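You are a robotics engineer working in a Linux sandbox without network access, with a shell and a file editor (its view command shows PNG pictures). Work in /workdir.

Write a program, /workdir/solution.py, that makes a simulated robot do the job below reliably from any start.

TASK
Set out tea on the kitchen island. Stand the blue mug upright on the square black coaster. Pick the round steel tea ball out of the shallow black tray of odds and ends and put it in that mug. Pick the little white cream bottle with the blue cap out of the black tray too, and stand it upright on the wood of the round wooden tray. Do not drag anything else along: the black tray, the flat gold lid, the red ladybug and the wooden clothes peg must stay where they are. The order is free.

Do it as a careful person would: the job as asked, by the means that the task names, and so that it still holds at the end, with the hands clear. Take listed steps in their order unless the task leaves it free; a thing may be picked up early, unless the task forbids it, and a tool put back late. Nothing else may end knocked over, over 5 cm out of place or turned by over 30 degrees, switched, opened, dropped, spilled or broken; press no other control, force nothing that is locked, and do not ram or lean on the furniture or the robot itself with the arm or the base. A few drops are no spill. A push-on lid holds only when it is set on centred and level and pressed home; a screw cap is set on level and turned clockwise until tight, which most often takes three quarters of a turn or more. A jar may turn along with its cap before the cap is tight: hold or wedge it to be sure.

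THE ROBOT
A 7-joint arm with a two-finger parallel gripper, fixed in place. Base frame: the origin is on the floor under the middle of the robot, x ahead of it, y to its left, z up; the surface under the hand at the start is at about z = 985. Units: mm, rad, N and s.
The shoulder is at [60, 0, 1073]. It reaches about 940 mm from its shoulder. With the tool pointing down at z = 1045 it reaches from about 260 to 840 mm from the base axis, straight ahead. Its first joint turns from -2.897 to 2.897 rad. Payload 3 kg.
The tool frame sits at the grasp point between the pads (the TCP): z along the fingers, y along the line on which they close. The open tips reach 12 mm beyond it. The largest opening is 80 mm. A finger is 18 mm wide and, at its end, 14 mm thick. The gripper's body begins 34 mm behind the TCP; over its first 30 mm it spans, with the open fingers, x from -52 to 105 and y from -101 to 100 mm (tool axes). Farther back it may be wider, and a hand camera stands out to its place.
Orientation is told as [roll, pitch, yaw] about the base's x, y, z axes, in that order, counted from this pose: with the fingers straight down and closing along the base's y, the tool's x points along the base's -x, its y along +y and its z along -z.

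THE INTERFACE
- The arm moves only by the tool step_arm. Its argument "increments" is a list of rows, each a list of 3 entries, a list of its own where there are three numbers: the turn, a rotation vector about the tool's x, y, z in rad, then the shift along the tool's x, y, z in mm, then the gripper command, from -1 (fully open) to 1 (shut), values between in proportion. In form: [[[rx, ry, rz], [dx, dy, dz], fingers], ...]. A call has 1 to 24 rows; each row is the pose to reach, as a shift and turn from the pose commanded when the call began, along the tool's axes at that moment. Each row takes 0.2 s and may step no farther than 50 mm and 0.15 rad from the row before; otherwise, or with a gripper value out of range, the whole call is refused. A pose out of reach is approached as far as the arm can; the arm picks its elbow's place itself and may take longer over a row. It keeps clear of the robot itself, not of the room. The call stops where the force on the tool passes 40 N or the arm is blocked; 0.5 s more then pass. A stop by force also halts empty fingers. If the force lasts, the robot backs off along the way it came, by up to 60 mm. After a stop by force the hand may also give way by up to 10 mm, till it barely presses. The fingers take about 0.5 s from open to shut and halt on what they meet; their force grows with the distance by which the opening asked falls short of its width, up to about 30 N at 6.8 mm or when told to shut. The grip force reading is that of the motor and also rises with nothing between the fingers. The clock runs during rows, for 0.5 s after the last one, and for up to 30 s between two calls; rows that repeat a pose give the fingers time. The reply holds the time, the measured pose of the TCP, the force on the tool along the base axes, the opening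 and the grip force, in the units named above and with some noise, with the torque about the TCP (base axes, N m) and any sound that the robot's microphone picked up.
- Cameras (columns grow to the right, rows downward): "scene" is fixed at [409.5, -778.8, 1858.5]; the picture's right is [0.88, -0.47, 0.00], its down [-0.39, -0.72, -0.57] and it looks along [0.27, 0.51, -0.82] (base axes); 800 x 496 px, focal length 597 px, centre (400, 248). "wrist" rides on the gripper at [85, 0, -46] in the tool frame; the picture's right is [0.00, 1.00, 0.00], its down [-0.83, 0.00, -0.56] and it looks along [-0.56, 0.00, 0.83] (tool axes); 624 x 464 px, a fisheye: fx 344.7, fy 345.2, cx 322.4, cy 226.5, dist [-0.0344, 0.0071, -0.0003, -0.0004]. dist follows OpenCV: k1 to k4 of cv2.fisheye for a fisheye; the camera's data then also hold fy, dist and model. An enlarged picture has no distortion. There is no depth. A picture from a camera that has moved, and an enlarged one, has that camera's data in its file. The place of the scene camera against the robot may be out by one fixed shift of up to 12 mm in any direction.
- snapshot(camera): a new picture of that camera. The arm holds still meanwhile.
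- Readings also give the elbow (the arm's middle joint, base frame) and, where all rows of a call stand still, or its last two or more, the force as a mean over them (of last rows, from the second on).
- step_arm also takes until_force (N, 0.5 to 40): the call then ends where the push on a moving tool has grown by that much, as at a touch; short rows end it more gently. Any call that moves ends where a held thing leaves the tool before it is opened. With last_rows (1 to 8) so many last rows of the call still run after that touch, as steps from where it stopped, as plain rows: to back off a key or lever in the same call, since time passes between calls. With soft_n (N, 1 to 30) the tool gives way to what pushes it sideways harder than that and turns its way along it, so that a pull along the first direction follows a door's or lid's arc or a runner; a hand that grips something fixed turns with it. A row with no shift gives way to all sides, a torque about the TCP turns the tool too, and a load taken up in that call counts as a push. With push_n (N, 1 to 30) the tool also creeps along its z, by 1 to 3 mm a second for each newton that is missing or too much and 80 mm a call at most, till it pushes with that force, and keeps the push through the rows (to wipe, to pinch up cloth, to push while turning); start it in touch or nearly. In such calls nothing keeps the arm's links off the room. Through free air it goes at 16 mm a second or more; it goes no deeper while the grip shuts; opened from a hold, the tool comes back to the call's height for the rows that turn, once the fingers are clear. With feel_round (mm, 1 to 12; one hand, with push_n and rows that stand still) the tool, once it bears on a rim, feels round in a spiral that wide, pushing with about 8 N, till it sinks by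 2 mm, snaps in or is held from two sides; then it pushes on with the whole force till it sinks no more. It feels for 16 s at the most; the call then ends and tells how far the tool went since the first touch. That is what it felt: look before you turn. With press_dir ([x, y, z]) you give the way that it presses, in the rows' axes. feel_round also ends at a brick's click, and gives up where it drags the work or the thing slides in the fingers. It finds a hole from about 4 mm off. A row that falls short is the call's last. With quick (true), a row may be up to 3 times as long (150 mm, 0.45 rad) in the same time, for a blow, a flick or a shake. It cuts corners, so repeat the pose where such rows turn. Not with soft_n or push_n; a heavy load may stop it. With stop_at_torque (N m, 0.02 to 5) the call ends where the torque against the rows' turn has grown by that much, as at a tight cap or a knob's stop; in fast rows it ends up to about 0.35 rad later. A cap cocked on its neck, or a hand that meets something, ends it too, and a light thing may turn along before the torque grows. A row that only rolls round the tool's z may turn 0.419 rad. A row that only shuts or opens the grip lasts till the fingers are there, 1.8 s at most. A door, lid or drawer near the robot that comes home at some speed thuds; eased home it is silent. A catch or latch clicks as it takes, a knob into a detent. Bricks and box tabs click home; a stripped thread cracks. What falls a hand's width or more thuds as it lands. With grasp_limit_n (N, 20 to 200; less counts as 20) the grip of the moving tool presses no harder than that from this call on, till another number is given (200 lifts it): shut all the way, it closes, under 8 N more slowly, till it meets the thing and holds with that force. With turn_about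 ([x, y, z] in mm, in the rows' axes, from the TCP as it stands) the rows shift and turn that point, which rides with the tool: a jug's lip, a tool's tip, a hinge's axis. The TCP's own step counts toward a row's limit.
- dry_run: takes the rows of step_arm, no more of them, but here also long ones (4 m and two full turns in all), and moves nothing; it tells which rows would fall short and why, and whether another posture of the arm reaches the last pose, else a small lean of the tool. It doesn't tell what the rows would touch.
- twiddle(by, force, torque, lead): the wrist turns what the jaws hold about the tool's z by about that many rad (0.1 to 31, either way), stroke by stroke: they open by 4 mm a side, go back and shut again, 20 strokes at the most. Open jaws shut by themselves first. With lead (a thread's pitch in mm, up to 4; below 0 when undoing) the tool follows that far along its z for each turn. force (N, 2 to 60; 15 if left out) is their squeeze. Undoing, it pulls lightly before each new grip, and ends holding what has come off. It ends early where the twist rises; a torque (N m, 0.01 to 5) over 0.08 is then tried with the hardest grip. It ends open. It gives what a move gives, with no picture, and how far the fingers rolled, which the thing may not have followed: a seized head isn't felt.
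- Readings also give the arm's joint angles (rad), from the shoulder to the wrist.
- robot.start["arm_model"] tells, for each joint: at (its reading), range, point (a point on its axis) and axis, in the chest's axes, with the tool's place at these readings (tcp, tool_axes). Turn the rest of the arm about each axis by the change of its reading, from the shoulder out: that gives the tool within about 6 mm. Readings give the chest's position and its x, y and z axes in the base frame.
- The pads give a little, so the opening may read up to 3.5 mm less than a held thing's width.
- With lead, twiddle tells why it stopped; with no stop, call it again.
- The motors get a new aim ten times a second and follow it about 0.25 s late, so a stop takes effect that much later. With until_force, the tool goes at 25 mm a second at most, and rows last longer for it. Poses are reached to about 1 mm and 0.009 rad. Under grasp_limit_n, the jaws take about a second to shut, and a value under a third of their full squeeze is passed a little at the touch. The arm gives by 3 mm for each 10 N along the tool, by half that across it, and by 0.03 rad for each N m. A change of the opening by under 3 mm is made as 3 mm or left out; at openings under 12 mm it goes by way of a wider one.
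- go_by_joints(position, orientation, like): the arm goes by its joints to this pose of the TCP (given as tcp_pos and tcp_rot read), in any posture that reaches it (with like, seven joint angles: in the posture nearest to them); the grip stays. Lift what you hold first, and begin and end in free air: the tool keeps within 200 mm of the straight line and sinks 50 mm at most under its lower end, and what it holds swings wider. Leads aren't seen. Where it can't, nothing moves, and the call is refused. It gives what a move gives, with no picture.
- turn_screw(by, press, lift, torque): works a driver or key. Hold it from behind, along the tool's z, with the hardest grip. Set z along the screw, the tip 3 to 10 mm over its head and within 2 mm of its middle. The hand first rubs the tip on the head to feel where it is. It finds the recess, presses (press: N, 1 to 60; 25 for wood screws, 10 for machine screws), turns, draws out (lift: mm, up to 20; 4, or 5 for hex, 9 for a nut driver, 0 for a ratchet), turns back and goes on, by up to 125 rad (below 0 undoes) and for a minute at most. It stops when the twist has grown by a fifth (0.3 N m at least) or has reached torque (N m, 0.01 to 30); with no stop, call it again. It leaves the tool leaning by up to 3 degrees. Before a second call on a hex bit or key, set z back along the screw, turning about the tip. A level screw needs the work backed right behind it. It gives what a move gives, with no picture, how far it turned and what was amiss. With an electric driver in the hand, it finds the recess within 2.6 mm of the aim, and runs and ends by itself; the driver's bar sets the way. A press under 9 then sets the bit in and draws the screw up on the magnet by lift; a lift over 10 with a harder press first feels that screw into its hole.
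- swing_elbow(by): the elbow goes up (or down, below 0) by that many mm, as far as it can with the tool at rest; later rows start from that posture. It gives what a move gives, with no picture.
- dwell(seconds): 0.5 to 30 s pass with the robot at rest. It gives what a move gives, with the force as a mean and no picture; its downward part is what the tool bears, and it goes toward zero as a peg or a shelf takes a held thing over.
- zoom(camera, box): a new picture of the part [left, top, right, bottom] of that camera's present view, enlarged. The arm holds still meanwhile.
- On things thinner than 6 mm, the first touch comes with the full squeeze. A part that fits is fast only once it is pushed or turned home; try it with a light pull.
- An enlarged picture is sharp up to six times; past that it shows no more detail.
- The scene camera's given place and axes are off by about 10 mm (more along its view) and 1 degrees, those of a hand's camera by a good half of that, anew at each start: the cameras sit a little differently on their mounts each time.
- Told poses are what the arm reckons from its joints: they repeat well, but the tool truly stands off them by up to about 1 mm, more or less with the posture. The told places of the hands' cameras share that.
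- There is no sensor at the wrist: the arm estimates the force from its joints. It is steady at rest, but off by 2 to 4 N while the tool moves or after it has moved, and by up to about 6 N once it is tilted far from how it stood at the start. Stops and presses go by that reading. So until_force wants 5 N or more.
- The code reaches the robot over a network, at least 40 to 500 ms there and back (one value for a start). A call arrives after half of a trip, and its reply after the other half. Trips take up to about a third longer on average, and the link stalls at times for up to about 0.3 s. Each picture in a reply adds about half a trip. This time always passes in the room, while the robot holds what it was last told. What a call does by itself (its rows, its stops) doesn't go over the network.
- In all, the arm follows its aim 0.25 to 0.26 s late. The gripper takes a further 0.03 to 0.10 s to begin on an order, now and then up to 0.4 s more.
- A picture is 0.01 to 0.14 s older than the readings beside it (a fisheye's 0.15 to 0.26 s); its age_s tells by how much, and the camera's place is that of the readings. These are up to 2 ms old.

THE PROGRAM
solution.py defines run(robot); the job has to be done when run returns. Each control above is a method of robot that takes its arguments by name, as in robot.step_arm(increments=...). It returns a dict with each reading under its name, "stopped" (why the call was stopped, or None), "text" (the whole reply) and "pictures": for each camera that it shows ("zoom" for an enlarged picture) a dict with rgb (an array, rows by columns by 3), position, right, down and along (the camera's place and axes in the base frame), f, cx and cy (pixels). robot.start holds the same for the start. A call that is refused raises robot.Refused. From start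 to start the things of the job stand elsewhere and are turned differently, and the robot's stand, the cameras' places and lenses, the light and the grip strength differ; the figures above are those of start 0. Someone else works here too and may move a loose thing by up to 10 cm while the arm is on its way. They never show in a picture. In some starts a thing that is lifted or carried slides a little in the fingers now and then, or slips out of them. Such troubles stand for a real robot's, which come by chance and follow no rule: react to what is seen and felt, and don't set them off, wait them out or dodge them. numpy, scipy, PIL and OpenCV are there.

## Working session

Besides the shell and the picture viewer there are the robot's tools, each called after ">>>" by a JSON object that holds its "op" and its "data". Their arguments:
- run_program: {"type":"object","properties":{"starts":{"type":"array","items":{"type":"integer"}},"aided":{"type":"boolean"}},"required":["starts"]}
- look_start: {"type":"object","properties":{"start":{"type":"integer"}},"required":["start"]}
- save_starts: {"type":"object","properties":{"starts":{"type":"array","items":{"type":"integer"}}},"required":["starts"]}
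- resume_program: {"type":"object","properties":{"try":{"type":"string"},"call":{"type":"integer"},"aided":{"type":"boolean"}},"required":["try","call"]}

Start 0 reads:
time_s: 0.0
tcp_pos: [372.9, -360.1, 1340.1]
tcp_rot: [0.002, 0.002, 0.0]
ft_force: [0.0, 0.0, 0.0]
wrist_torque: [0.0, 0.0, 0.0]
gripper_width: 80.0
finger_force: 0.0
joint angles: [0.215, -0.3, -0.855, 1.562, -0.23, 1.778, -0.665]
elbow: [33.1, -69.9, 1390.9]
chest position: [-0.0, -0.0, 1073.1]
chest axes: [[1.0, 0.0004, 0.0], [-0.0004, 1.0, 0.0], [0.0, 0.0, 1.0]]
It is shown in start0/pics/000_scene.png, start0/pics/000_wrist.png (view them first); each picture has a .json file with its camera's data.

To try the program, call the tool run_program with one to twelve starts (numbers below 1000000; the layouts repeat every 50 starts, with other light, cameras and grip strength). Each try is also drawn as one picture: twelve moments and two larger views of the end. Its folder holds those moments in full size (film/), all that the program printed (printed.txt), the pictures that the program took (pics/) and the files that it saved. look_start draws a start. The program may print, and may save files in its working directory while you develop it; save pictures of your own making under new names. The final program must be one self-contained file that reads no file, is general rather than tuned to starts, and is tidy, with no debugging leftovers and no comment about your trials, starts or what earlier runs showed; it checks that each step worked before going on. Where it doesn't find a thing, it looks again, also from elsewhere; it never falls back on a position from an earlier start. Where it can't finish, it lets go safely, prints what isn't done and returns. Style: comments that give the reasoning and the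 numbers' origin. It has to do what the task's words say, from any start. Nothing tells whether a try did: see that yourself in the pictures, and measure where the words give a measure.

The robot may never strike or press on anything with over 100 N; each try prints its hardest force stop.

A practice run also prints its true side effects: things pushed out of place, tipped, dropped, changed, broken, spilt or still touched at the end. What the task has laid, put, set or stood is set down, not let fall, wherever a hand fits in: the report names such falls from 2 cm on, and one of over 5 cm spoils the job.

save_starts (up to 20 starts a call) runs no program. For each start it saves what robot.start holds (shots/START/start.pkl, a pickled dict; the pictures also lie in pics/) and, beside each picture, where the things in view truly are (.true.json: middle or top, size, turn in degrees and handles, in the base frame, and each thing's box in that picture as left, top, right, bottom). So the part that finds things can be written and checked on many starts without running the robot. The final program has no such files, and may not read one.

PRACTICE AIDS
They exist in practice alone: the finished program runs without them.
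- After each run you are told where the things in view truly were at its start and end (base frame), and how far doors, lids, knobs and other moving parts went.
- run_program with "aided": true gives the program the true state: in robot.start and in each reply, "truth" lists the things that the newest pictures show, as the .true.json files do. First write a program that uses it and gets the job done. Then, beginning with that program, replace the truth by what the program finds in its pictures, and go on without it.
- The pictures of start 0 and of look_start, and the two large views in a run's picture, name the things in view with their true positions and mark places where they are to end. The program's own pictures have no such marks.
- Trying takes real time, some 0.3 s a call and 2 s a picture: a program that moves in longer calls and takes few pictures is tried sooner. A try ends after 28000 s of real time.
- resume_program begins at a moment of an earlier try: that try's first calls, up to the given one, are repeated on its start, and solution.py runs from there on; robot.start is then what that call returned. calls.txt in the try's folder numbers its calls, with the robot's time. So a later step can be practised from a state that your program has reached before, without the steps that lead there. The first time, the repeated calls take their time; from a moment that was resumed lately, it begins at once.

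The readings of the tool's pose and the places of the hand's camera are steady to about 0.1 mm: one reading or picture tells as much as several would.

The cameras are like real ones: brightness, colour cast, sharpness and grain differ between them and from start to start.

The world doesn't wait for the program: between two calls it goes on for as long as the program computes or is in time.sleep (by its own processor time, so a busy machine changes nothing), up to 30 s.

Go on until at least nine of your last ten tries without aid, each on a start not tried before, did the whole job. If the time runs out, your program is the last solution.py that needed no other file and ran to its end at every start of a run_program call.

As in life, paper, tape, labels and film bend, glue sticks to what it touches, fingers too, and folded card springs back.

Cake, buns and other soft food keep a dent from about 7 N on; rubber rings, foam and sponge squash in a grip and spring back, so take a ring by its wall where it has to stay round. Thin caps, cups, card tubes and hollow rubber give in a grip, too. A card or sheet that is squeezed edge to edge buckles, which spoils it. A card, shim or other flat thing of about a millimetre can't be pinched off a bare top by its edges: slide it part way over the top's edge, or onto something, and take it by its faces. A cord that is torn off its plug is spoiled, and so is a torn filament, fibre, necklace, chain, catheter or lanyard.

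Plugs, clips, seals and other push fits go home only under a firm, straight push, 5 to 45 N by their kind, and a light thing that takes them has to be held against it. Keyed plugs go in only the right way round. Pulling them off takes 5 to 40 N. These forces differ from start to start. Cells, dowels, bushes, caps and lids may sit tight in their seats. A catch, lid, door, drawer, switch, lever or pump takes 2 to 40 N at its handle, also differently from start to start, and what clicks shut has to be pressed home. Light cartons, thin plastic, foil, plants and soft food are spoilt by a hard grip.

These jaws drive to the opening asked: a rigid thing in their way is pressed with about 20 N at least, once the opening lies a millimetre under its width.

```bash
cd /workdir; ls -laR . | head -50; cat start0/pics/*.json; nproc; free -g; python3 -c "import cv2, numpy, scipy; print(cv2.__version__, numpy.__version__, scipy.__version__)"; pip list 2>/dev/null
```

```text
.:
total 16
drwxr-xr-x  4 agent agent 4096 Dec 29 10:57 .
drwxr-xr-x 22 root  root  4096 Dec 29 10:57 ..
drwxr-xr-x  2 agent agent 4096 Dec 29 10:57 pics
drwxr-xr-x  3 agent agent 4096 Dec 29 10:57 start0

./pics:
total 8
drwxr-xr-x 2 agent agent 4096 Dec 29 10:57 .
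drwxr-xr-x 4 agent agent 4096 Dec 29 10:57 ..

./start0:
total 12
drwxr-xr-x 3 agent agent 4096 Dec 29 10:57 .
drwxr-xr-x 4 agent agent 4096 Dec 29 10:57 ..
drwxr-xr-x 2 agent agent 4096 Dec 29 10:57 pics

./start0/pics:
total 1072
drwxr-xr-x 2 agent agent   4096 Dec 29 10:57 .
drwxr-xr-x 3 agent agent   4096 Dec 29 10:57 ..
-rw-r--r-- 1 agent agent    196 Jan  1  1970 000_scene.json
-rw-r--r-- 1 agent agent 630944 Jan  1  1970 000_scene.png
-rw-r--r-- 1 agent agent    273 Jan  1  1970 000_wrist.json
-rw-r--r-- 1 agent agent 446160 Jan  1  1970 000_wrist.png
{"position": [409.5, -778.8, 1858.5], "right": [0.8815, -0.4721, 0.0], "down": [-0.3867, -0.722, -0.5737], "along": [0.2708, 0.5057, -0.8191], "f": 597.3, "cx": 400.0, "cy": 248.0, "age_s": 0.029}{"position": [288.9, -360.7, 1386.8], "right": [0.0008, 1.0, 0.0003], "down": [0.8276, -0.0008, 0.5613], "along": [0.5613, -0.0002, -0.8276], "f": 344.7, "cx": 322.4, "cy": 226.5, "fy": 345.2, "dist": [-0.0344, 0.0071, -0.0003, -0.0004], "model": "fisheye", "age_s": 0.227}2
               total        used        free      shared  buff/cache   available
Mem:               3           0           3           0           0           3
Swap:              0           0           0
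4.12.0 2.3.5 1.16.1
```

View /workdir/start0/pics/000_scene.png

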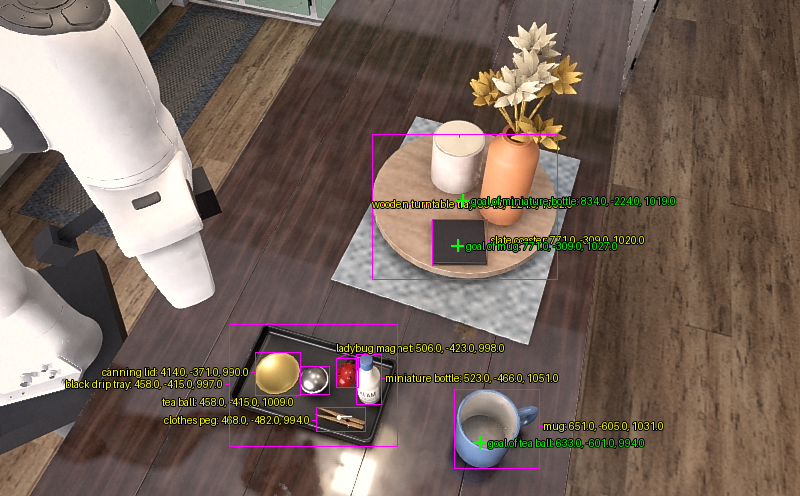

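View /workdir/start0/pics/000_wrist.png

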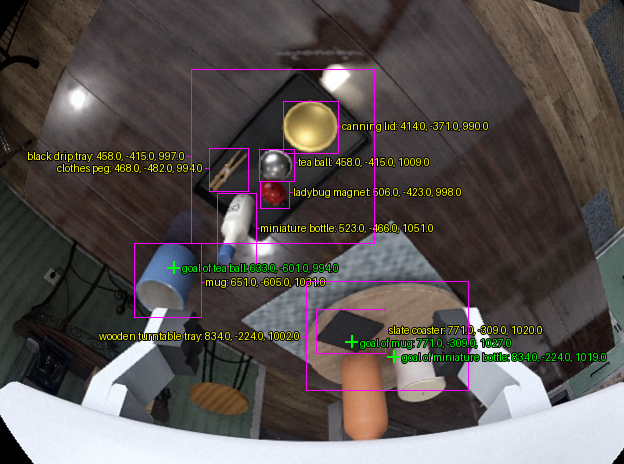

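>>> {"op": "save_starts", "data": {"starts": [0,1,2,3,4,5,6,7,8,9,10,11,12,13,14,15,16,17,18,19]}}

```text
shots/0: start.pkl, pics/000_scene.true.json, pics/000_wrist.true.json
shots/1: start.pkl, pics/000_scene.true.json, pics/000_wrist.true.json
shots/2: start.pkl, pics/000_scene.true.json, pics/000_wrist.true.json
shots/3: start.pkl, pics/000_scene.true.json, pics/000_wrist.true.json
shots/4: start.pkl, pics/000_scene.true.json, pics/000_wrist.true.json
shots/5: start.pkl, pics/000_scene.true.json, pics/000_wrist.true.json
shots/6: start.pkl, pics/000_scene.true.json, pics/000_wrist.true.json
shots/7: start.pkl, pics/000_scene.true.json, pics/000_wrist.true.json
shots/8: start.pkl, pics/000_scene.true.json, pics/000_wrist.true.json
shots/9: start.pkl, pics/000_scene.true.json, pics/000_wrist.true.json
shots/10: start.pkl, pics/000_scene.true.json, pics/000_wrist.true.json
shots/11: start.pkl, pics/000_scene.true.json, pics/000_wrist.true.json
shots/12: start.pkl, pics/000_scene.true.json, pics/000_wrist.true.json
shots/13: start.pkl, pics/000_scene.true.json, pics/000_wrist.true.json
shots/14: start.pkl, pics/000_scene.true.json, pics/000_wrist.true.json
shots/15: start.pkl, pics/000_scene.true.json, pics/000_wrist.true.json
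shots/16: start.pkl, pics/000_scene.true.json, pics/000_wrist.true.json
shots/17: start.pkl, pics/000_scene.true.json, pics/000_wrist.true.json
shots/18: start.pkl, pics/000_scene.true.json, pics/000_wrist.true.json
shots/19: start.pkl, pics/000_scene.true.json, pics/000_wrist.true.json
```

```bash
cd /workdir; ls -R shots/0; cat shots/0/pics/000_scene.true.json; echo; python3 -c "
import pickle
s=pickle.load(open('shots/0/start.pkl','rb'))
for k,v in s.items():
    if k=='pictures':
        for c,p in v.items(): print(c,{a:(b if a!='rgb' else b.shape) for a,b in p.items()})
    else: print(k,repr(v))
"
```

```text
shots/0:
pics
start.pkl

shots/0/pics:
000_scene.json
000_scene.png
000_scene.true.json
000_wrist.json
000_wrist.png
000_wrist.true.json
{"time_s": 0.0, "things": [{"name": "mug", "centre": [651.0, -605.0, 1031.0], "size": [119.0, 80.0, 92.0], "yaw": -11.0, "tilt": 0, "foot_top_z": [985.0, 1077.0], "handles": [[703.0, -616.0, 1037.0]], "box": [454, 389, 539, 468]}, {"name": "slate coaster", "centre": [771.0, -309.0, 1020.0], "size": [90.0, 90.0, 8.0], "yaw": -29.0, "tilt": 0, "foot_top_z": [1016.0, 1024.0], "box": [432, 219, 487, 265]}, {"name": "tea ball", "centre": [458.0, -415.0, 1009.0], "size": [42.0, 42.0, 40.0], "yaw": -45.0, "tilt": 0, "foot_top_z": [989.0, 1029.0], "box": [300, 366, 329, 394]}, {"name": "miniature bottle", "centre": [523.0, -466.0, 1051.0], "size": [34.0, 34.0, 125.0], "yaw": -45.0, "tilt": 0, "foot_top_z": [989.0, 1114.0], "box": [356, 354, 381, 404]}, {"name": "wooden turntable tray", "centre": [834.0, -224.0, 1002.0], "size": [330.0, 330.0, 28.0], "yaw": -49.0, "tilt": 0, "foot_top_z": [988.0, 1016.0], "box": [372, 134, 557, 279]}, {"name": "canning lid", "centre": [414.0, -371.0, 990.0], "size": [68.0, 68.0, 3.0], "yaw": -45.0,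 "tilt": 0, "foot_top_z": [989.0, 992.0], "box": [255, 352, 300, 395]}, {"name": "ladybug magnet", "centre": [506.0, -423.0, 998.0], "size": [32.0, 40.0, 18.0], "yaw": -45.0, "tilt": 0, "foot_top_z": [989.0, 1007.0], "box": [336, 358, 358, 387]}, {"name": "clothes peg", "centre": [468.0, -482.0, 994.0], "size": [72.0, 12.0, 10.0], "yaw": -45.0, "tilt": 0, "foot_top_z": [989.0, 999.0], "box": [316, 407, 365, 431]}, {"name": "black drip tray", "centre": [458.0, -415.0, 997.0], "size": [220.0, 130.0, 25.0], "yaw": -45.0, "tilt": 0, "foot_top_z": [985.0, 1010.0], "box": [229, 324, 397, 446]}]}
stopped None
text 'time_s: 0.0\ntcp_pos: [372.9, -360.1, 1340.1]\ntcp_rot: [0.002, 0.002, 0.0]\nft_force: [0.0, 0.0, 0.0]\nwrist_torque: [0.0, 0.0, 0.0]\ngripper_width: 80.0\nfinger_force: 0.0\njoint angles: [0.215, -0.3, -0.855, 1.562, -0.23, 1.778, -0.665]\nelbow: [33.1, -69.9, 1390.9]\nchest position: [-0.0, -0.0, 1073.1]\nchest axes: [[1.0, 0.0004, 0.0], [-0.0004, 1.0, 0.0], [0.0, 0.0, 1.0]]'
time_s 0.0
tcp_pos [372.9, -360.1, 1340.1]
tcp_rot [0.002, 0.002, 0.0]
ft_force [0.0, 0.0, 0.0]
wrist_torque [0.0, 0.0, 0.0]
gripper_width 80.0
finger_force 0.0
joint angles [0.215, -0.3, -0.855, 1.562, -0.23, 1.778, -0.665]
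elbow [33.1, -69.9, 1390.9]
chest position [-0.0, -0.0, 1073.1]
chest axes [[1.0, 0.0004, 0.0], [-0.0004, 1.0, 0.0], [0.0, 0.0, 1.0]]
scene {'position': array([ 409.5, -778.8, 1858.5]), 'right': array([ 0.8815, -0.4721,  0.    ]), 'down': array([-0.3867, -0.722 , -0.5737]), 'along': array([ 0.2708,  0.5057, -0.8191]), 'f': 597.3, 'cx': 400.0, 'cy': 248.0, 'age_s': 0.029, 'rgb': (496, 800, 3)}
wrist {'position': array([ 288.9, -360.7, 1386.8]), 'right': array([8.e-04, 1.e+00, 3.e-04]), 'down': array([ 8.276e-01, -8.000e-04,  5.613e-01]), 'along': array([ 5.613e-01, -2.000e-04, -8.276e-01]), 'f': 344.7, 'cx': 322.4, 'cy': 226.5, 'fy': 345.2, 'dist': array([-0.0344,  0.0071, -0.0003, -0.0004]), 'model': 'fisheye', 'age_s': 0.227, 'rgb': (464, 624, 3)}
arm_model {'at': [0.21485, -0.3002, -0.85486, 1.56172, -0.22969, 1.77814, -0.6641], 'range': [[-2.86234, 2.86234], [-1.72788, 1.72788], [-2.86234, 2.86234], [0.10472, 3.03687], [-2.86234, 2.86234], [-0.57596, 3.12414], [-3.64774, 2.07694]], 'point': [[60.0, 0.0, 0.0], [60.0, 0.0, 0.0], [-31.3, -19.9, 301.9], [32.5, -69.7, 317.9], [304.1, -306.4, 474.4], [304.1, -306.4, 474.4], [373.1, -360.5, 367.1]], 'axis': [[0.0, 0.0, 1.0], [-0.2131, 0.977, 0.0], [-0.2888, -0.063, 0.9553], [0.5643, 0.7948, 0.2231], [0.7707, -0.6041, 0.2028], [0.6169, 0.787, 0.0001], [-0.0024, 0.002, -1.0]], 'slides': [False, False, False, False, False, False, False], 'tcp': [372.8, -360.3, 267.1], 'tool_axes': [[-1.0, 0.0006, 0.0024], [0.0006, 1.0, 0.002], [-0.0024, 0.002, -1.0]]}
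```

```bash
cd /workdir; mkdir -p dev; cat > dev/mont.py <<'E'
import sys,pickle,cv2,numpy as np
def mont(ims,cols,path,scale=1):
    h=max(i.shape[0] for i in ims);w=max(i.shape[1] for i in ims)
    rows=(len(ims)+cols-1)//cols
    M=np.zeros((rows*h,cols*w,3),np.uint8)
    for k,i in enumerate(ims):
        M[k//cols*h:k//cols*h+i.shape[0],k%cols*w:k%cols*w+i.shape[1]]=i
    if scale!=1: M=cv2.resize(M,None,fx=scale,fy=scale,interpolation=cv2.INTER_AREA)
    cv2.imwrite(path,M[...,::-1])
if __name__=='__main__':
    cam=sys.argv[1]; ims=[]
    for s in sys.argv[3:]:
        im=pickle.load(open(f'shots/{s}/start.pkl','rb'))['pictures'][cam]['rgb'].copy()
        cv2.putText(im,s,(5,25),0,0.9,(255,255,0),2); ims.append(im)
    mont(ims,2 if cam=='scene' else 3,sys.argv[2])
E
python3 dev/mont.py scene dev/m1.png 1 2 3 4 5 6; python3 dev/mont.py scene dev/m2.png 7 8 9 10 11 12;python3 dev/mont.py scene dev/m3.png 13 14 15 16 17 18
python3 - <<'E'
import json,pickle
for s in range(20):
    t=json.load(open(f'shots/{s}/pics/000_scene.true.json'))
    st=pickle.load(open(f'shots/{s}/start.pkl','rb'))
    print(s,st['tcp_pos'],st['tcp_rot'],st['pictures']['scene']['position'],st['pictures']['scene']['f'],st['chest position'])
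    for o in t['things']:
        if o['name'] in('mug','slate coaster','tea ball','miniature bottle','wooden turntable tray','black drip tray'):print('   ',o['name'],o['centre'],o['size'],o['yaw'],o['foot_top_z'],o.get('handles',''))
E
```

```text
0 [372.9, -360.1, 1340.1] [0.002, 0.002, 0.0] [ 409.5 -778.8 1858.5] 597.3 [-0.0, -0.0, 1073.1]
    mug [651.0, -605.0, 1031.0] [119.0, 80.0, 92.0] -11.0 [985.0, 1077.0] [[703.0, -616.0, 1037.0]]
    slate coaster [771.0, -309.0, 1020.0] [90.0, 90.0, 8.0] -29.0 [1016.0, 1024.0] 
    tea ball [458.0, -415.0, 1009.0] [42.0, 42.0, 40.0] -45.0 [989.0, 1029.0] 
    miniature bottle [523.0, -466.0, 1051.0] [34.0, 34.0, 125.0] -45.0 [989.0, 1114.0] 
    wooden turntable tray [834.0, -224.0, 1002.0] [330.0, 330.0, 28.0] -49.0 [988.0, 1016.0] 
    black drip tray [458.0, -415.0, 997.0] [220.0, 130.0, 25.0] -45.0 [985.0, 1010.0] 
1 [342.3, 373.9, 1304.5] [0.0, 0.0, 0.0] [1211.9 -378.4 2042.8] 681.4 [-0.2, -0.0, 1073.1]
    mug [896.0, 25.0, 1031.0] [119.0, 80.0, 92.0] 149.0 [985.0, 1077.0] [[851.0, 51.0, 1037.0]]
    slate coaster [646.0, 417.0, 1020.0] [90.0, 90.0, 8.0] 16.0 [1016.0, 1024.0] 
    tea ball [500.0, 121.0, 1009.0] [42.0, 42.0, 40.0] 0.0 [989.0, 1029.0] 
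    miniature bottle [583.0, 131.0, 1051.0] [34.0, 34.0, 125.0] 0.0 [989.0, 1114.0] 
    wooden turntable tray [631.0, 522.0, 1002.0] [330.0, 330.0, 28.0] -4.0 [988.0, 1016.0] 
    black drip tray [500.0, 121.0, 997.0] [220.0, 130.0, 25.0] 0.0 [985.0, 1010.0] 
2 [17.4, 508.1, 1319.2] [0.0, 0.0, 0.0] [1065.4   72.8 1831.6] 681.4 [-0.1, -0.1, 1073.2]
    mug [342.0, 526.0, 1031.0] [119.0, 80.0, 92.0] -154.0 [985.0, 1077.0] [[295.0, 504.0, 1037.0]]
    slate coaster [138.0, 599.0, 1020.0] [90.0, 90.0, 8.0] 61.0 [1016.0, 1024.0] 
    tea ball [244.0, 286.0, 1009.0] [42.0, 42.0, 40.0] 45.0 [989.0, 1029.0] 
    miniature bottle [296.0, 352.0, 1051.0] [34.0, 34.0, 125.0] 45.0 [989.0, 1114.0] 
    wooden turntable tray [54.0, 663.0, 1002.0] [330.0, 330.0, 28.0] 41.0 [988.0, 1016.0] 
    black drip tray [244.0, 286.0, 997.0] [220.0, 130.0, 25.0] 45.0 [985.0, 1010.0] 
3 [317.4, 285.2, 1398.0] [0.0, -0.002, -0.002] [ 665.4   92.  1686.2] 634.5 [-0.1, 0.0, 1073.0]
    mug [420.0, 663.0, 1031.0] [119.0, 80.0, 92.0] -115.0 [985.0, 1077.0] [[398.0, 615.0, 1037.0]]
    slate coaster [124.0, 719.0, 1020.0] [90.0, 90.0, 8.0] 61.0 [1016.0, 1024.0] 
    tea ball [230.0, 407.0, 1009.0] [42.0, 42.0, 40.0] 45.0 [989.0, 1029.0] 
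    miniature bottle [282.0, 472.0, 1051.0] [34.0, 34.0, 125.0] 45.0 [989.0, 1114.0] 
    wooden turntable tray [40.0, 783.0, 1002.0] [330.0, 330.0, 28.0] 41.0 [988.0, 1016.0] 
    black drip tray [230.0, 407.0, 997.0] [220.0, 130.0, 25.0] 45.0 [985.0, 1010.0] 
4 [357.0, 146.5, 1343.0] [-0.001, 0.0, 0.0] [ 529.6 -291.9 1872.6] 594.7 [-0.0, -0.1, 1072.9]
    mug [821.0, 71.0, 1031.0] [119.0, 80.0, 92.0] 115.0 [985.0, 1077.0] [[799.0, 119.0, 1037.0]]
    slate coaster [596.0, 329.0, 1020.0] [90.0, 90.0, 8.0] 16.0 [1016.0, 1024.0] 
    tea ball [450.0, 33.0, 1009.0] [42.0, 42.0, 40.0] 0.0 [989.0, 1029.0] 
    miniature bottle [533.0, 43.0, 1051.0] [34.0, 34.0, 125.0] 0.0 [989.0, 1114.0] 
    wooden turntable tray [581.0, 434.0, 1002.0] [330.0, 330.0, 28.0] -4.0 [988.0, 1016.0] 
    black drip tray [450.0, 33.0, 997.0] [220.0, 130.0, 25.0] 0.0 [985.0, 1010.0] 
5 [-90.1, 434.1, 1268.2] [0.0, 0.0, 0.0] [ 678.8  421.4 1906. ] 536.8 [0.2, 0.2, 1073.0]
    mug [528.0, 593.0, 1031.0] [119.0, 80.0, 92.0] 143.0 [985.0, 1077.0] [[486.0, 625.0, 1037.0]]
    slate coaster [120.0, 723.0, 1020.0] [90.0, 90.0, 8.0] 61.0 [1016.0, 1024.0] 
    tea ball [226.0, 410.0, 1009.0] [42.0, 42.0, 40.0] 45.0 [989.0, 1029.0] 
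    miniature bottle [278.0, 476.0, 1051.0] [34.0, 34.0, 125.0] 45.0 [989.0, 1114.0] 
    wooden turntable tray [36.0, 786.0, 1002.0] [330.0, 330.0, 28.0] 41.0 [988.0, 1016.0] 
    black drip tray [226.0, 410.0, 997.0] [220.0, 130.0, 25.0] 45.0 [985.0, 1010.0] 
6 [357.3, 255.8, 1289.2] [0.0, 0.0, 0.0] [-221.6  894.8 1925.4] 437.0 [-0.0, 0.0, 1073.0]
    mug [564.0, 371.0, 1031.0] [119.0, 80.0, 92.0] 31.0 [985.0, 1077.0] [[609.0, 398.0, 1037.0]]
    slate coaster [142.0, 604.0, 1020.0] [90.0, 90.0, 8.0] 61.0 [1016.0, 1024.0] 
    tea ball [248.0, 291.0, 1009.0] [42.0, 42.0, 40.0] 45.0 [989.0, 1029.0] 
    miniature bottle [300.0, 356.0, 1051.0] [34.0, 34.0, 125.0] 45.0 [989.0, 1114.0] 
    wooden turntable tray [58.0, 667.0, 1002.0] [330.0, 330.0, 28.0] 41.0 [988.0, 1016.0] 
    black drip tray [248.0, 291.0, 997.0] [220.0, 130.0, 25.0] 45.0 [985.0, 1010.0] 
7 [540.7, -88.1, 1349.8] [0.0, 0.0, 0.0] [ 158.  -447.7 1886.5] 681.4 [0.1, 0.1, 1073.0]
    mug [583.0, -229.0, 1031.0] [119.0, 80.0, 92.0] -158.0 [985.0, 1077.0] [[534.0, -248.0, 1037.0]]
    slate coaster [596.0, 213.0, 1020.0] [90.0, 90.0, 8.0] 16.0 [1016.0, 1024.0] 
    tea ball [450.0, -83.0, 1009.0] [42.0, 42.0, 40.0] 0.0 [989.0, 1029.0] 
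    miniature bottle [533.0, -73.0, 1051.0] [34.0, 34.0, 125.0] 0.0 [989.0, 1114.0] 
    wooden turntable tray [581.0, 318.0, 1002.0] [330.0, 330.0, 28.0] -4.0 [988.0, 1016.0] 
    black drip tray [450.0, -83.0, 997.0] [220.0, 130.0, 25.0] 0.0 [985.0, 1010.0] 
8 [32.9, 384.2, 1301.9] [0.002, -0.002, -0.002] [1104.9  287.7 1721.6] 668.7 [-0.2, -0.1, 1073.1]
    mug [624.0, 283.0, 1031.0] [119.0, 80.0, 92.0] -86.0 [985.0, 1077.0] [[628.0, 231.0, 1037.0]]
    slate coaster [247.0, 620.0, 1020.0] [90.0, 90.0, 8.0] -42.0 [1016.0, 1024.0] 
    tea ball [429.0, 330.0, 1009.0] [42.0, 42.0, 40.0] 45.0 [989.0, 1029.0] 
    miniature bottle [480.0, 395.0, 1051.0] [34.0, 34.0, 125.0] 45.0 [989.0, 1114.0] 
    wooden turntable tray [238.0, 706.0, 1002.0] [330.0, 330.0, 28.0] 41.0 [988.0, 1016.0] 
    black drip tray [429.0, 330.0, 997.0] [220.0, 130.0, 25.0] 45.0 [985.0, 1010.0] 
9 [304.3, 322.6, 1370.7] [0.0, 0.0, -0.002] [ 798.4  125.4 1813.1] 570.8 [-0.0, 0.0, 1073.0]
    mug [741.0, 580.0, 1031.0] [119.0, 80.0, 92.0] -11.0 [985.0, 1077.0] [[792.0, 570.0, 1037.0]]
    slate coaster [237.0, 554.0, 1020.0] [90.0, 90.0, 8.0] -48.0 [1016.0, 1024.0] 
    tea ball [419.0, 288.0, 1009.0] [42.0, 42.0, 40.0] 45.0 [989.0, 1029.0] 
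    miniature bottle [471.0, 353.0, 1051.0] [34.0, 34.0, 125.0] 45.0 [989.0, 1114.0] 
    wooden turntable tray [229.0, 664.0, 1002.0] [330.0, 330.0, 28.0] 41.0 [988.0, 1016.0] 
    black drip tray [419.0, 288.0, 997.0] [220.0, 130.0, 25.0] 45.0 [985.0, 1010.0] 
10 [372.9, 187.8, 1360.8] [0.0, -0.002, -0.002] [ 849.3  187.2 1786.6] 662.4 [0.1, -0.1, 1073.1]
    mug [576.0, 703.0, 1031.0] [119.0, 80.0, 92.0] -90.0 [985.0, 1077.0] [[576.0, 650.0, 1037.0]]
    slate coaster [337.0, 798.0, 1020.0] [90.0, 90.0, 8.0] 61.0 [1016.0, 1024.0] 
    tea ball [443.0, 485.0, 1009.0] [42.0, 42.0, 40.0] 45.0 [989.0, 1029.0] 
    miniature bottle [494.0, 551.0, 1051.0] [34.0, 34.0, 125.0] 45.0 [989.0, 1114.0] 
    wooden turntable tray [252.0, 861.0, 1002.0] [330.0, 330.0, 28.0] 41.0 [988.0, 1016.0] 
    black drip tray [443.0, 485.0, 997.0] [220.0, 130.0, 25.0] 45.0 [985.0, 1010.0] 
11 [460.6, 152.4, 1298.9] [-0.002, 0.0, -0.003] [ 485.5 1069.7 1759.4] 459.7 [-0.2, -0.2, 1072.9]
    mug [774.0, -54.0, 1031.0] [119.0, 80.0, 92.0] -33.0 [985.0, 1077.0] [[818.0, -82.0, 1037.0]]
    slate coaster [596.0, 462.0, 1020.0] [90.0, 90.0, 8.0] 16.0 [1016.0, 1024.0] 
    tea ball [450.0, 166.0, 1009.0] [42.0, 42.0, 40.0] 0.0 [989.0, 1029.0] 
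    miniature bottle [533.0, 176.0, 1051.0] [34.0, 34.0, 125.0] 0.0 [989.0, 1114.0] 
    wooden turntable tray [581.0, 567.0, 1002.0] [330.0, 330.0, 28.0] -4.0 [988.0, 1016.0] 
    black drip tray [450.0, 166.0, 997.0] [220.0, 130.0, 25.0] 0.0 [985.0, 1010.0] 
12 [480.0, -70.1, 1397.8] [0.0, 0.0, 0.002] [ 379.7 -672.2 1735.1] 638.1 [0.0, 0.1, 1073.0]
    mug [837.0, -302.0, 1031.0] [119.0, 80.0, 92.0] 17.0 [985.0, 1077.0] [[887.0, -287.0, 1037.0]]
    slate coaster [596.0, 138.0, 1020.0] [90.0, 90.0, 8.0] 16.0 [1016.0, 1024.0] 
    tea ball [450.0, -158.0, 1009.0] [42.0, 42.0, 40.0] 0.0 [989.0, 1029.0] 
    miniature bottle [533.0, -148.0, 1051.0] [34.0, 34.0, 125.0] 0.0 [989.0, 1114.0] 
    wooden turntable tray [581.0, 243.0, 1002.0] [330.0, 330.0, 28.0] -4.0 [988.0, 1016.0] 
    black drip tray [450.0, -158.0, 997.0] [220.0, 130.0, 25.0] 0.0 [985.0, 1010.0] 
13 [118.0, 543.9, 1309.8] [0.0, 0.0, 0.0] [ 808.7 -141.  1798.2] 590.5 [0.1, 0.1, 1072.9]
    mug [731.0, 332.0, 1031.0] [119.0, 80.0, 92.0] -65.0 [985.0, 1077.0] [[753.0, 285.0, 1037.0]]
    slate coaster [408.0, 577.0, 1020.0] [90.0, 90.0, 8.0] 61.0 [1016.0, 1024.0] 
    tea ball [514.0, 264.0, 1009.0] [42.0, 42.0, 40.0] 45.0 [989.0, 1029.0] 
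    miniature bottle [566.0, 330.0, 1051.0] [34.0, 34.0, 125.0] 45.0 [989.0, 1114.0] 
    wooden turntable tray [324.0, 640.0, 1002.0] [330.0, 330.0, 28.0] 41.0 [988.0, 1016.0] 
    black drip tray [514.0, 264.0, 997.0] [220.0, 130.0, 25.0] 45.0 [985.0, 1010.0] 
14 [198.7, 361.8, 1368.8] [-0.002, 0.0, 0.0] [ 295.6 1202.2 1651.3] 652.2 [-0.1, -0.0, 1073.0]
    mug [503.0, 131.0, 1031.0] [119.0, 80.0, 92.0] 122.0 [985.0, 1077.0] [[475.0, 176.0, 1037.0]]
    slate coaster [519.0, 525.0, 1020.0] [90.0, 90.0, 8.0] -29.0 [1016.0, 1024.0] 
    tea ball [206.0, 419.0, 1009.0] [42.0, 42.0, 40.0] -45.0 [989.0, 1029.0] 
    miniature bottle [272.0, 367.0, 1051.0] [34.0, 34.0, 125.0] -45.0 [989.0, 1114.0] 
    wooden turntable tray [583.0, 609.0, 1002.0] [330.0, 330.0, 28.0] -49.0 [988.0, 1016.0] 
    black drip tray [206.0, 419.0, 997.0] [220.0, 130.0, 25.0] -45.0 [985.0, 1010.0] 
15 [187.4, 393.7, 1313.9] [0.0, 0.0, -0.002] [ 902.   495.8 1664.9] 681.4 [0.0, 0.0, 1072.9]
    mug [416.0, 563.0, 1031.0] [119.0, 80.0, 92.0] -147.0 [985.0, 1077.0] [[372.0, 534.0, 1037.0]]
    slate coaster [209.0, 705.0, 1020.0] [90.0, 90.0, 8.0] 61.0 [1016.0, 1024.0] 
    tea ball [315.0, 392.0, 1009.0] [42.0, 42.0, 40.0] 45.0 [989.0, 1029.0] 
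    miniature bottle [367.0, 457.0, 1051.0] [34.0, 34.0, 125.0] 45.0 [989.0, 1114.0] 
    wooden turntable tray [125.0, 768.0, 1002.0] [330.0, 330.0, 28.0] 41.0 [988.0, 1016.0] 
    black drip tray [315.0, 392.0, 997.0] [220.0, 130.0, 25.0] 45.0 [985.0, 1010.0] 
16 [202.6, 447.2, 1314.5] [0.0, 0.0, -0.002] [ 460.2 1003.9 1704.2] 514.3 [0.1, -0.1, 1073.0]
    mug [144.0, 347.0, 1031.0] [119.0, 80.0, 92.0] 108.0 [985.0, 1077.0] [[128.0, 397.0, 1037.0]]
    slate coaster [610.0, 220.0, 1020.0] [90.0, 90.0, 8.0] -119.0 [1016.0, 1024.0] 
    tea ball [504.0, 532.0, 1009.0] [42.0, 42.0, 40.0] -135.0 [989.0, 1029.0] 
    miniature bottle [453.0, 467.0, 1051.0] [34.0, 34.0, 125.0] -135.0 [989.0, 1114.0] 
    wooden turntable tray [695.0, 156.0, 1002.0] [330.0, 330.0, 28.0] -139.0 [988.0, 1016.0] 
    black drip tray [504.0, 532.0, 997.0] [220.0, 130.0, 25.0] -135.0 [985.0, 1010.0] 
17 [437.8, -209.6, 1366.8] [0.0, 0.0, 0.0] [ 850.3 -493.8 1759.3] 547.5 [-0.1, 0.0, 1072.9]
    mug [823.0, -161.0, 1031.0] [119.0, 80.0, 92.0] 170.0 [985.0, 1077.0] [[771.0, -151.0, 1037.0]]
    slate coaster [596.0, 139.0, 1020.0] [90.0, 90.0, 8.0] 16.0 [1016.0, 1024.0] 
    tea ball [450.0, -157.0, 1009.0] [42.0, 42.0, 40.0] 0.0 [989.0, 1029.0] 
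    miniature bottle [533.0, -147.0, 1051.0] [34.0, 34.0, 125.0] 0.0 [989.0, 1114.0] 
    wooden turntable tray [581.0, 244.0, 1002.0] [330.0, 330.0, 28.0] -4.0 [988.0, 1016.0] 
    black drip tray [450.0, -157.0, 997.0] [220.0, 130.0, 25.0] 0.0 [985.0, 1010.0] 
18 [527.2, -32.6, 1359.7] [0.0, 0.0, 0.0] [ 480.8  816.1 1844.7] 513.8 [-0.0, 0.1, 1073.3]
    mug [938.0, -35.0, 1031.0] [119.0, 80.0, 92.0] -172.0 [985.0, 1077.0] [[886.0, -42.0, 1037.0]]
    slate coaster [685.0, 276.0, 1020.0] [90.0, 90.0, 8.0] 16.0 [1016.0, 1024.0] 
    tea ball [539.0, -20.0, 1009.0] [42.0, 42.0, 40.0] 0.0 [989.0, 1029.0] 
    miniature bottle [622.0, -10.0, 1051.0] [34.0, 34.0, 125.0] 0.0 [989.0, 1114.0] 
    wooden turntable tray [670.0, 381.0, 1002.0] [330.0, 330.0, 28.0] -4.0 [988.0, 1016.0] 
    black drip tray [539.0, -20.0, 997.0] [220.0, 130.0, 25.0] 0.0 [985.0, 1010.0] 
19 [464.4, -167.5, 1326.6] [0.0, 0.0, 0.0] [1107.2 -635.7 1608.4] 557.4 [0.0, 0.1, 1073.0]
    mug [884.0, -335.0, 1031.0] [119.0, 80.0, 92.0] -125.0 [985.0, 1077.0] [[855.0, -379.0, 1037.0]]
    slate coaster [646.0, 33.0, 1020.0] [90.0, 90.0, 8.0] 16.0 [1016.0, 1024.0] 
    tea ball [500.0, -263.0, 1009.0] [42.0, 42.0, 40.0] 0.0 [989.0, 1029.0] 
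    miniature bottle [583.0, -253.0, 1051.0] [34.0, 34.0, 125.0] 0.0 [989.0, 1114.0] 
    wooden turntable tray [631.0, 138.0, 1002.0] [330.0, 330.0, 28.0] -4.0 [988.0, 1016.0] 
    black drip tray [500.0, -263.0, 997.0] [220.0, 130.0, 25.0] 0.0 [985.0, 1010.0] 
```

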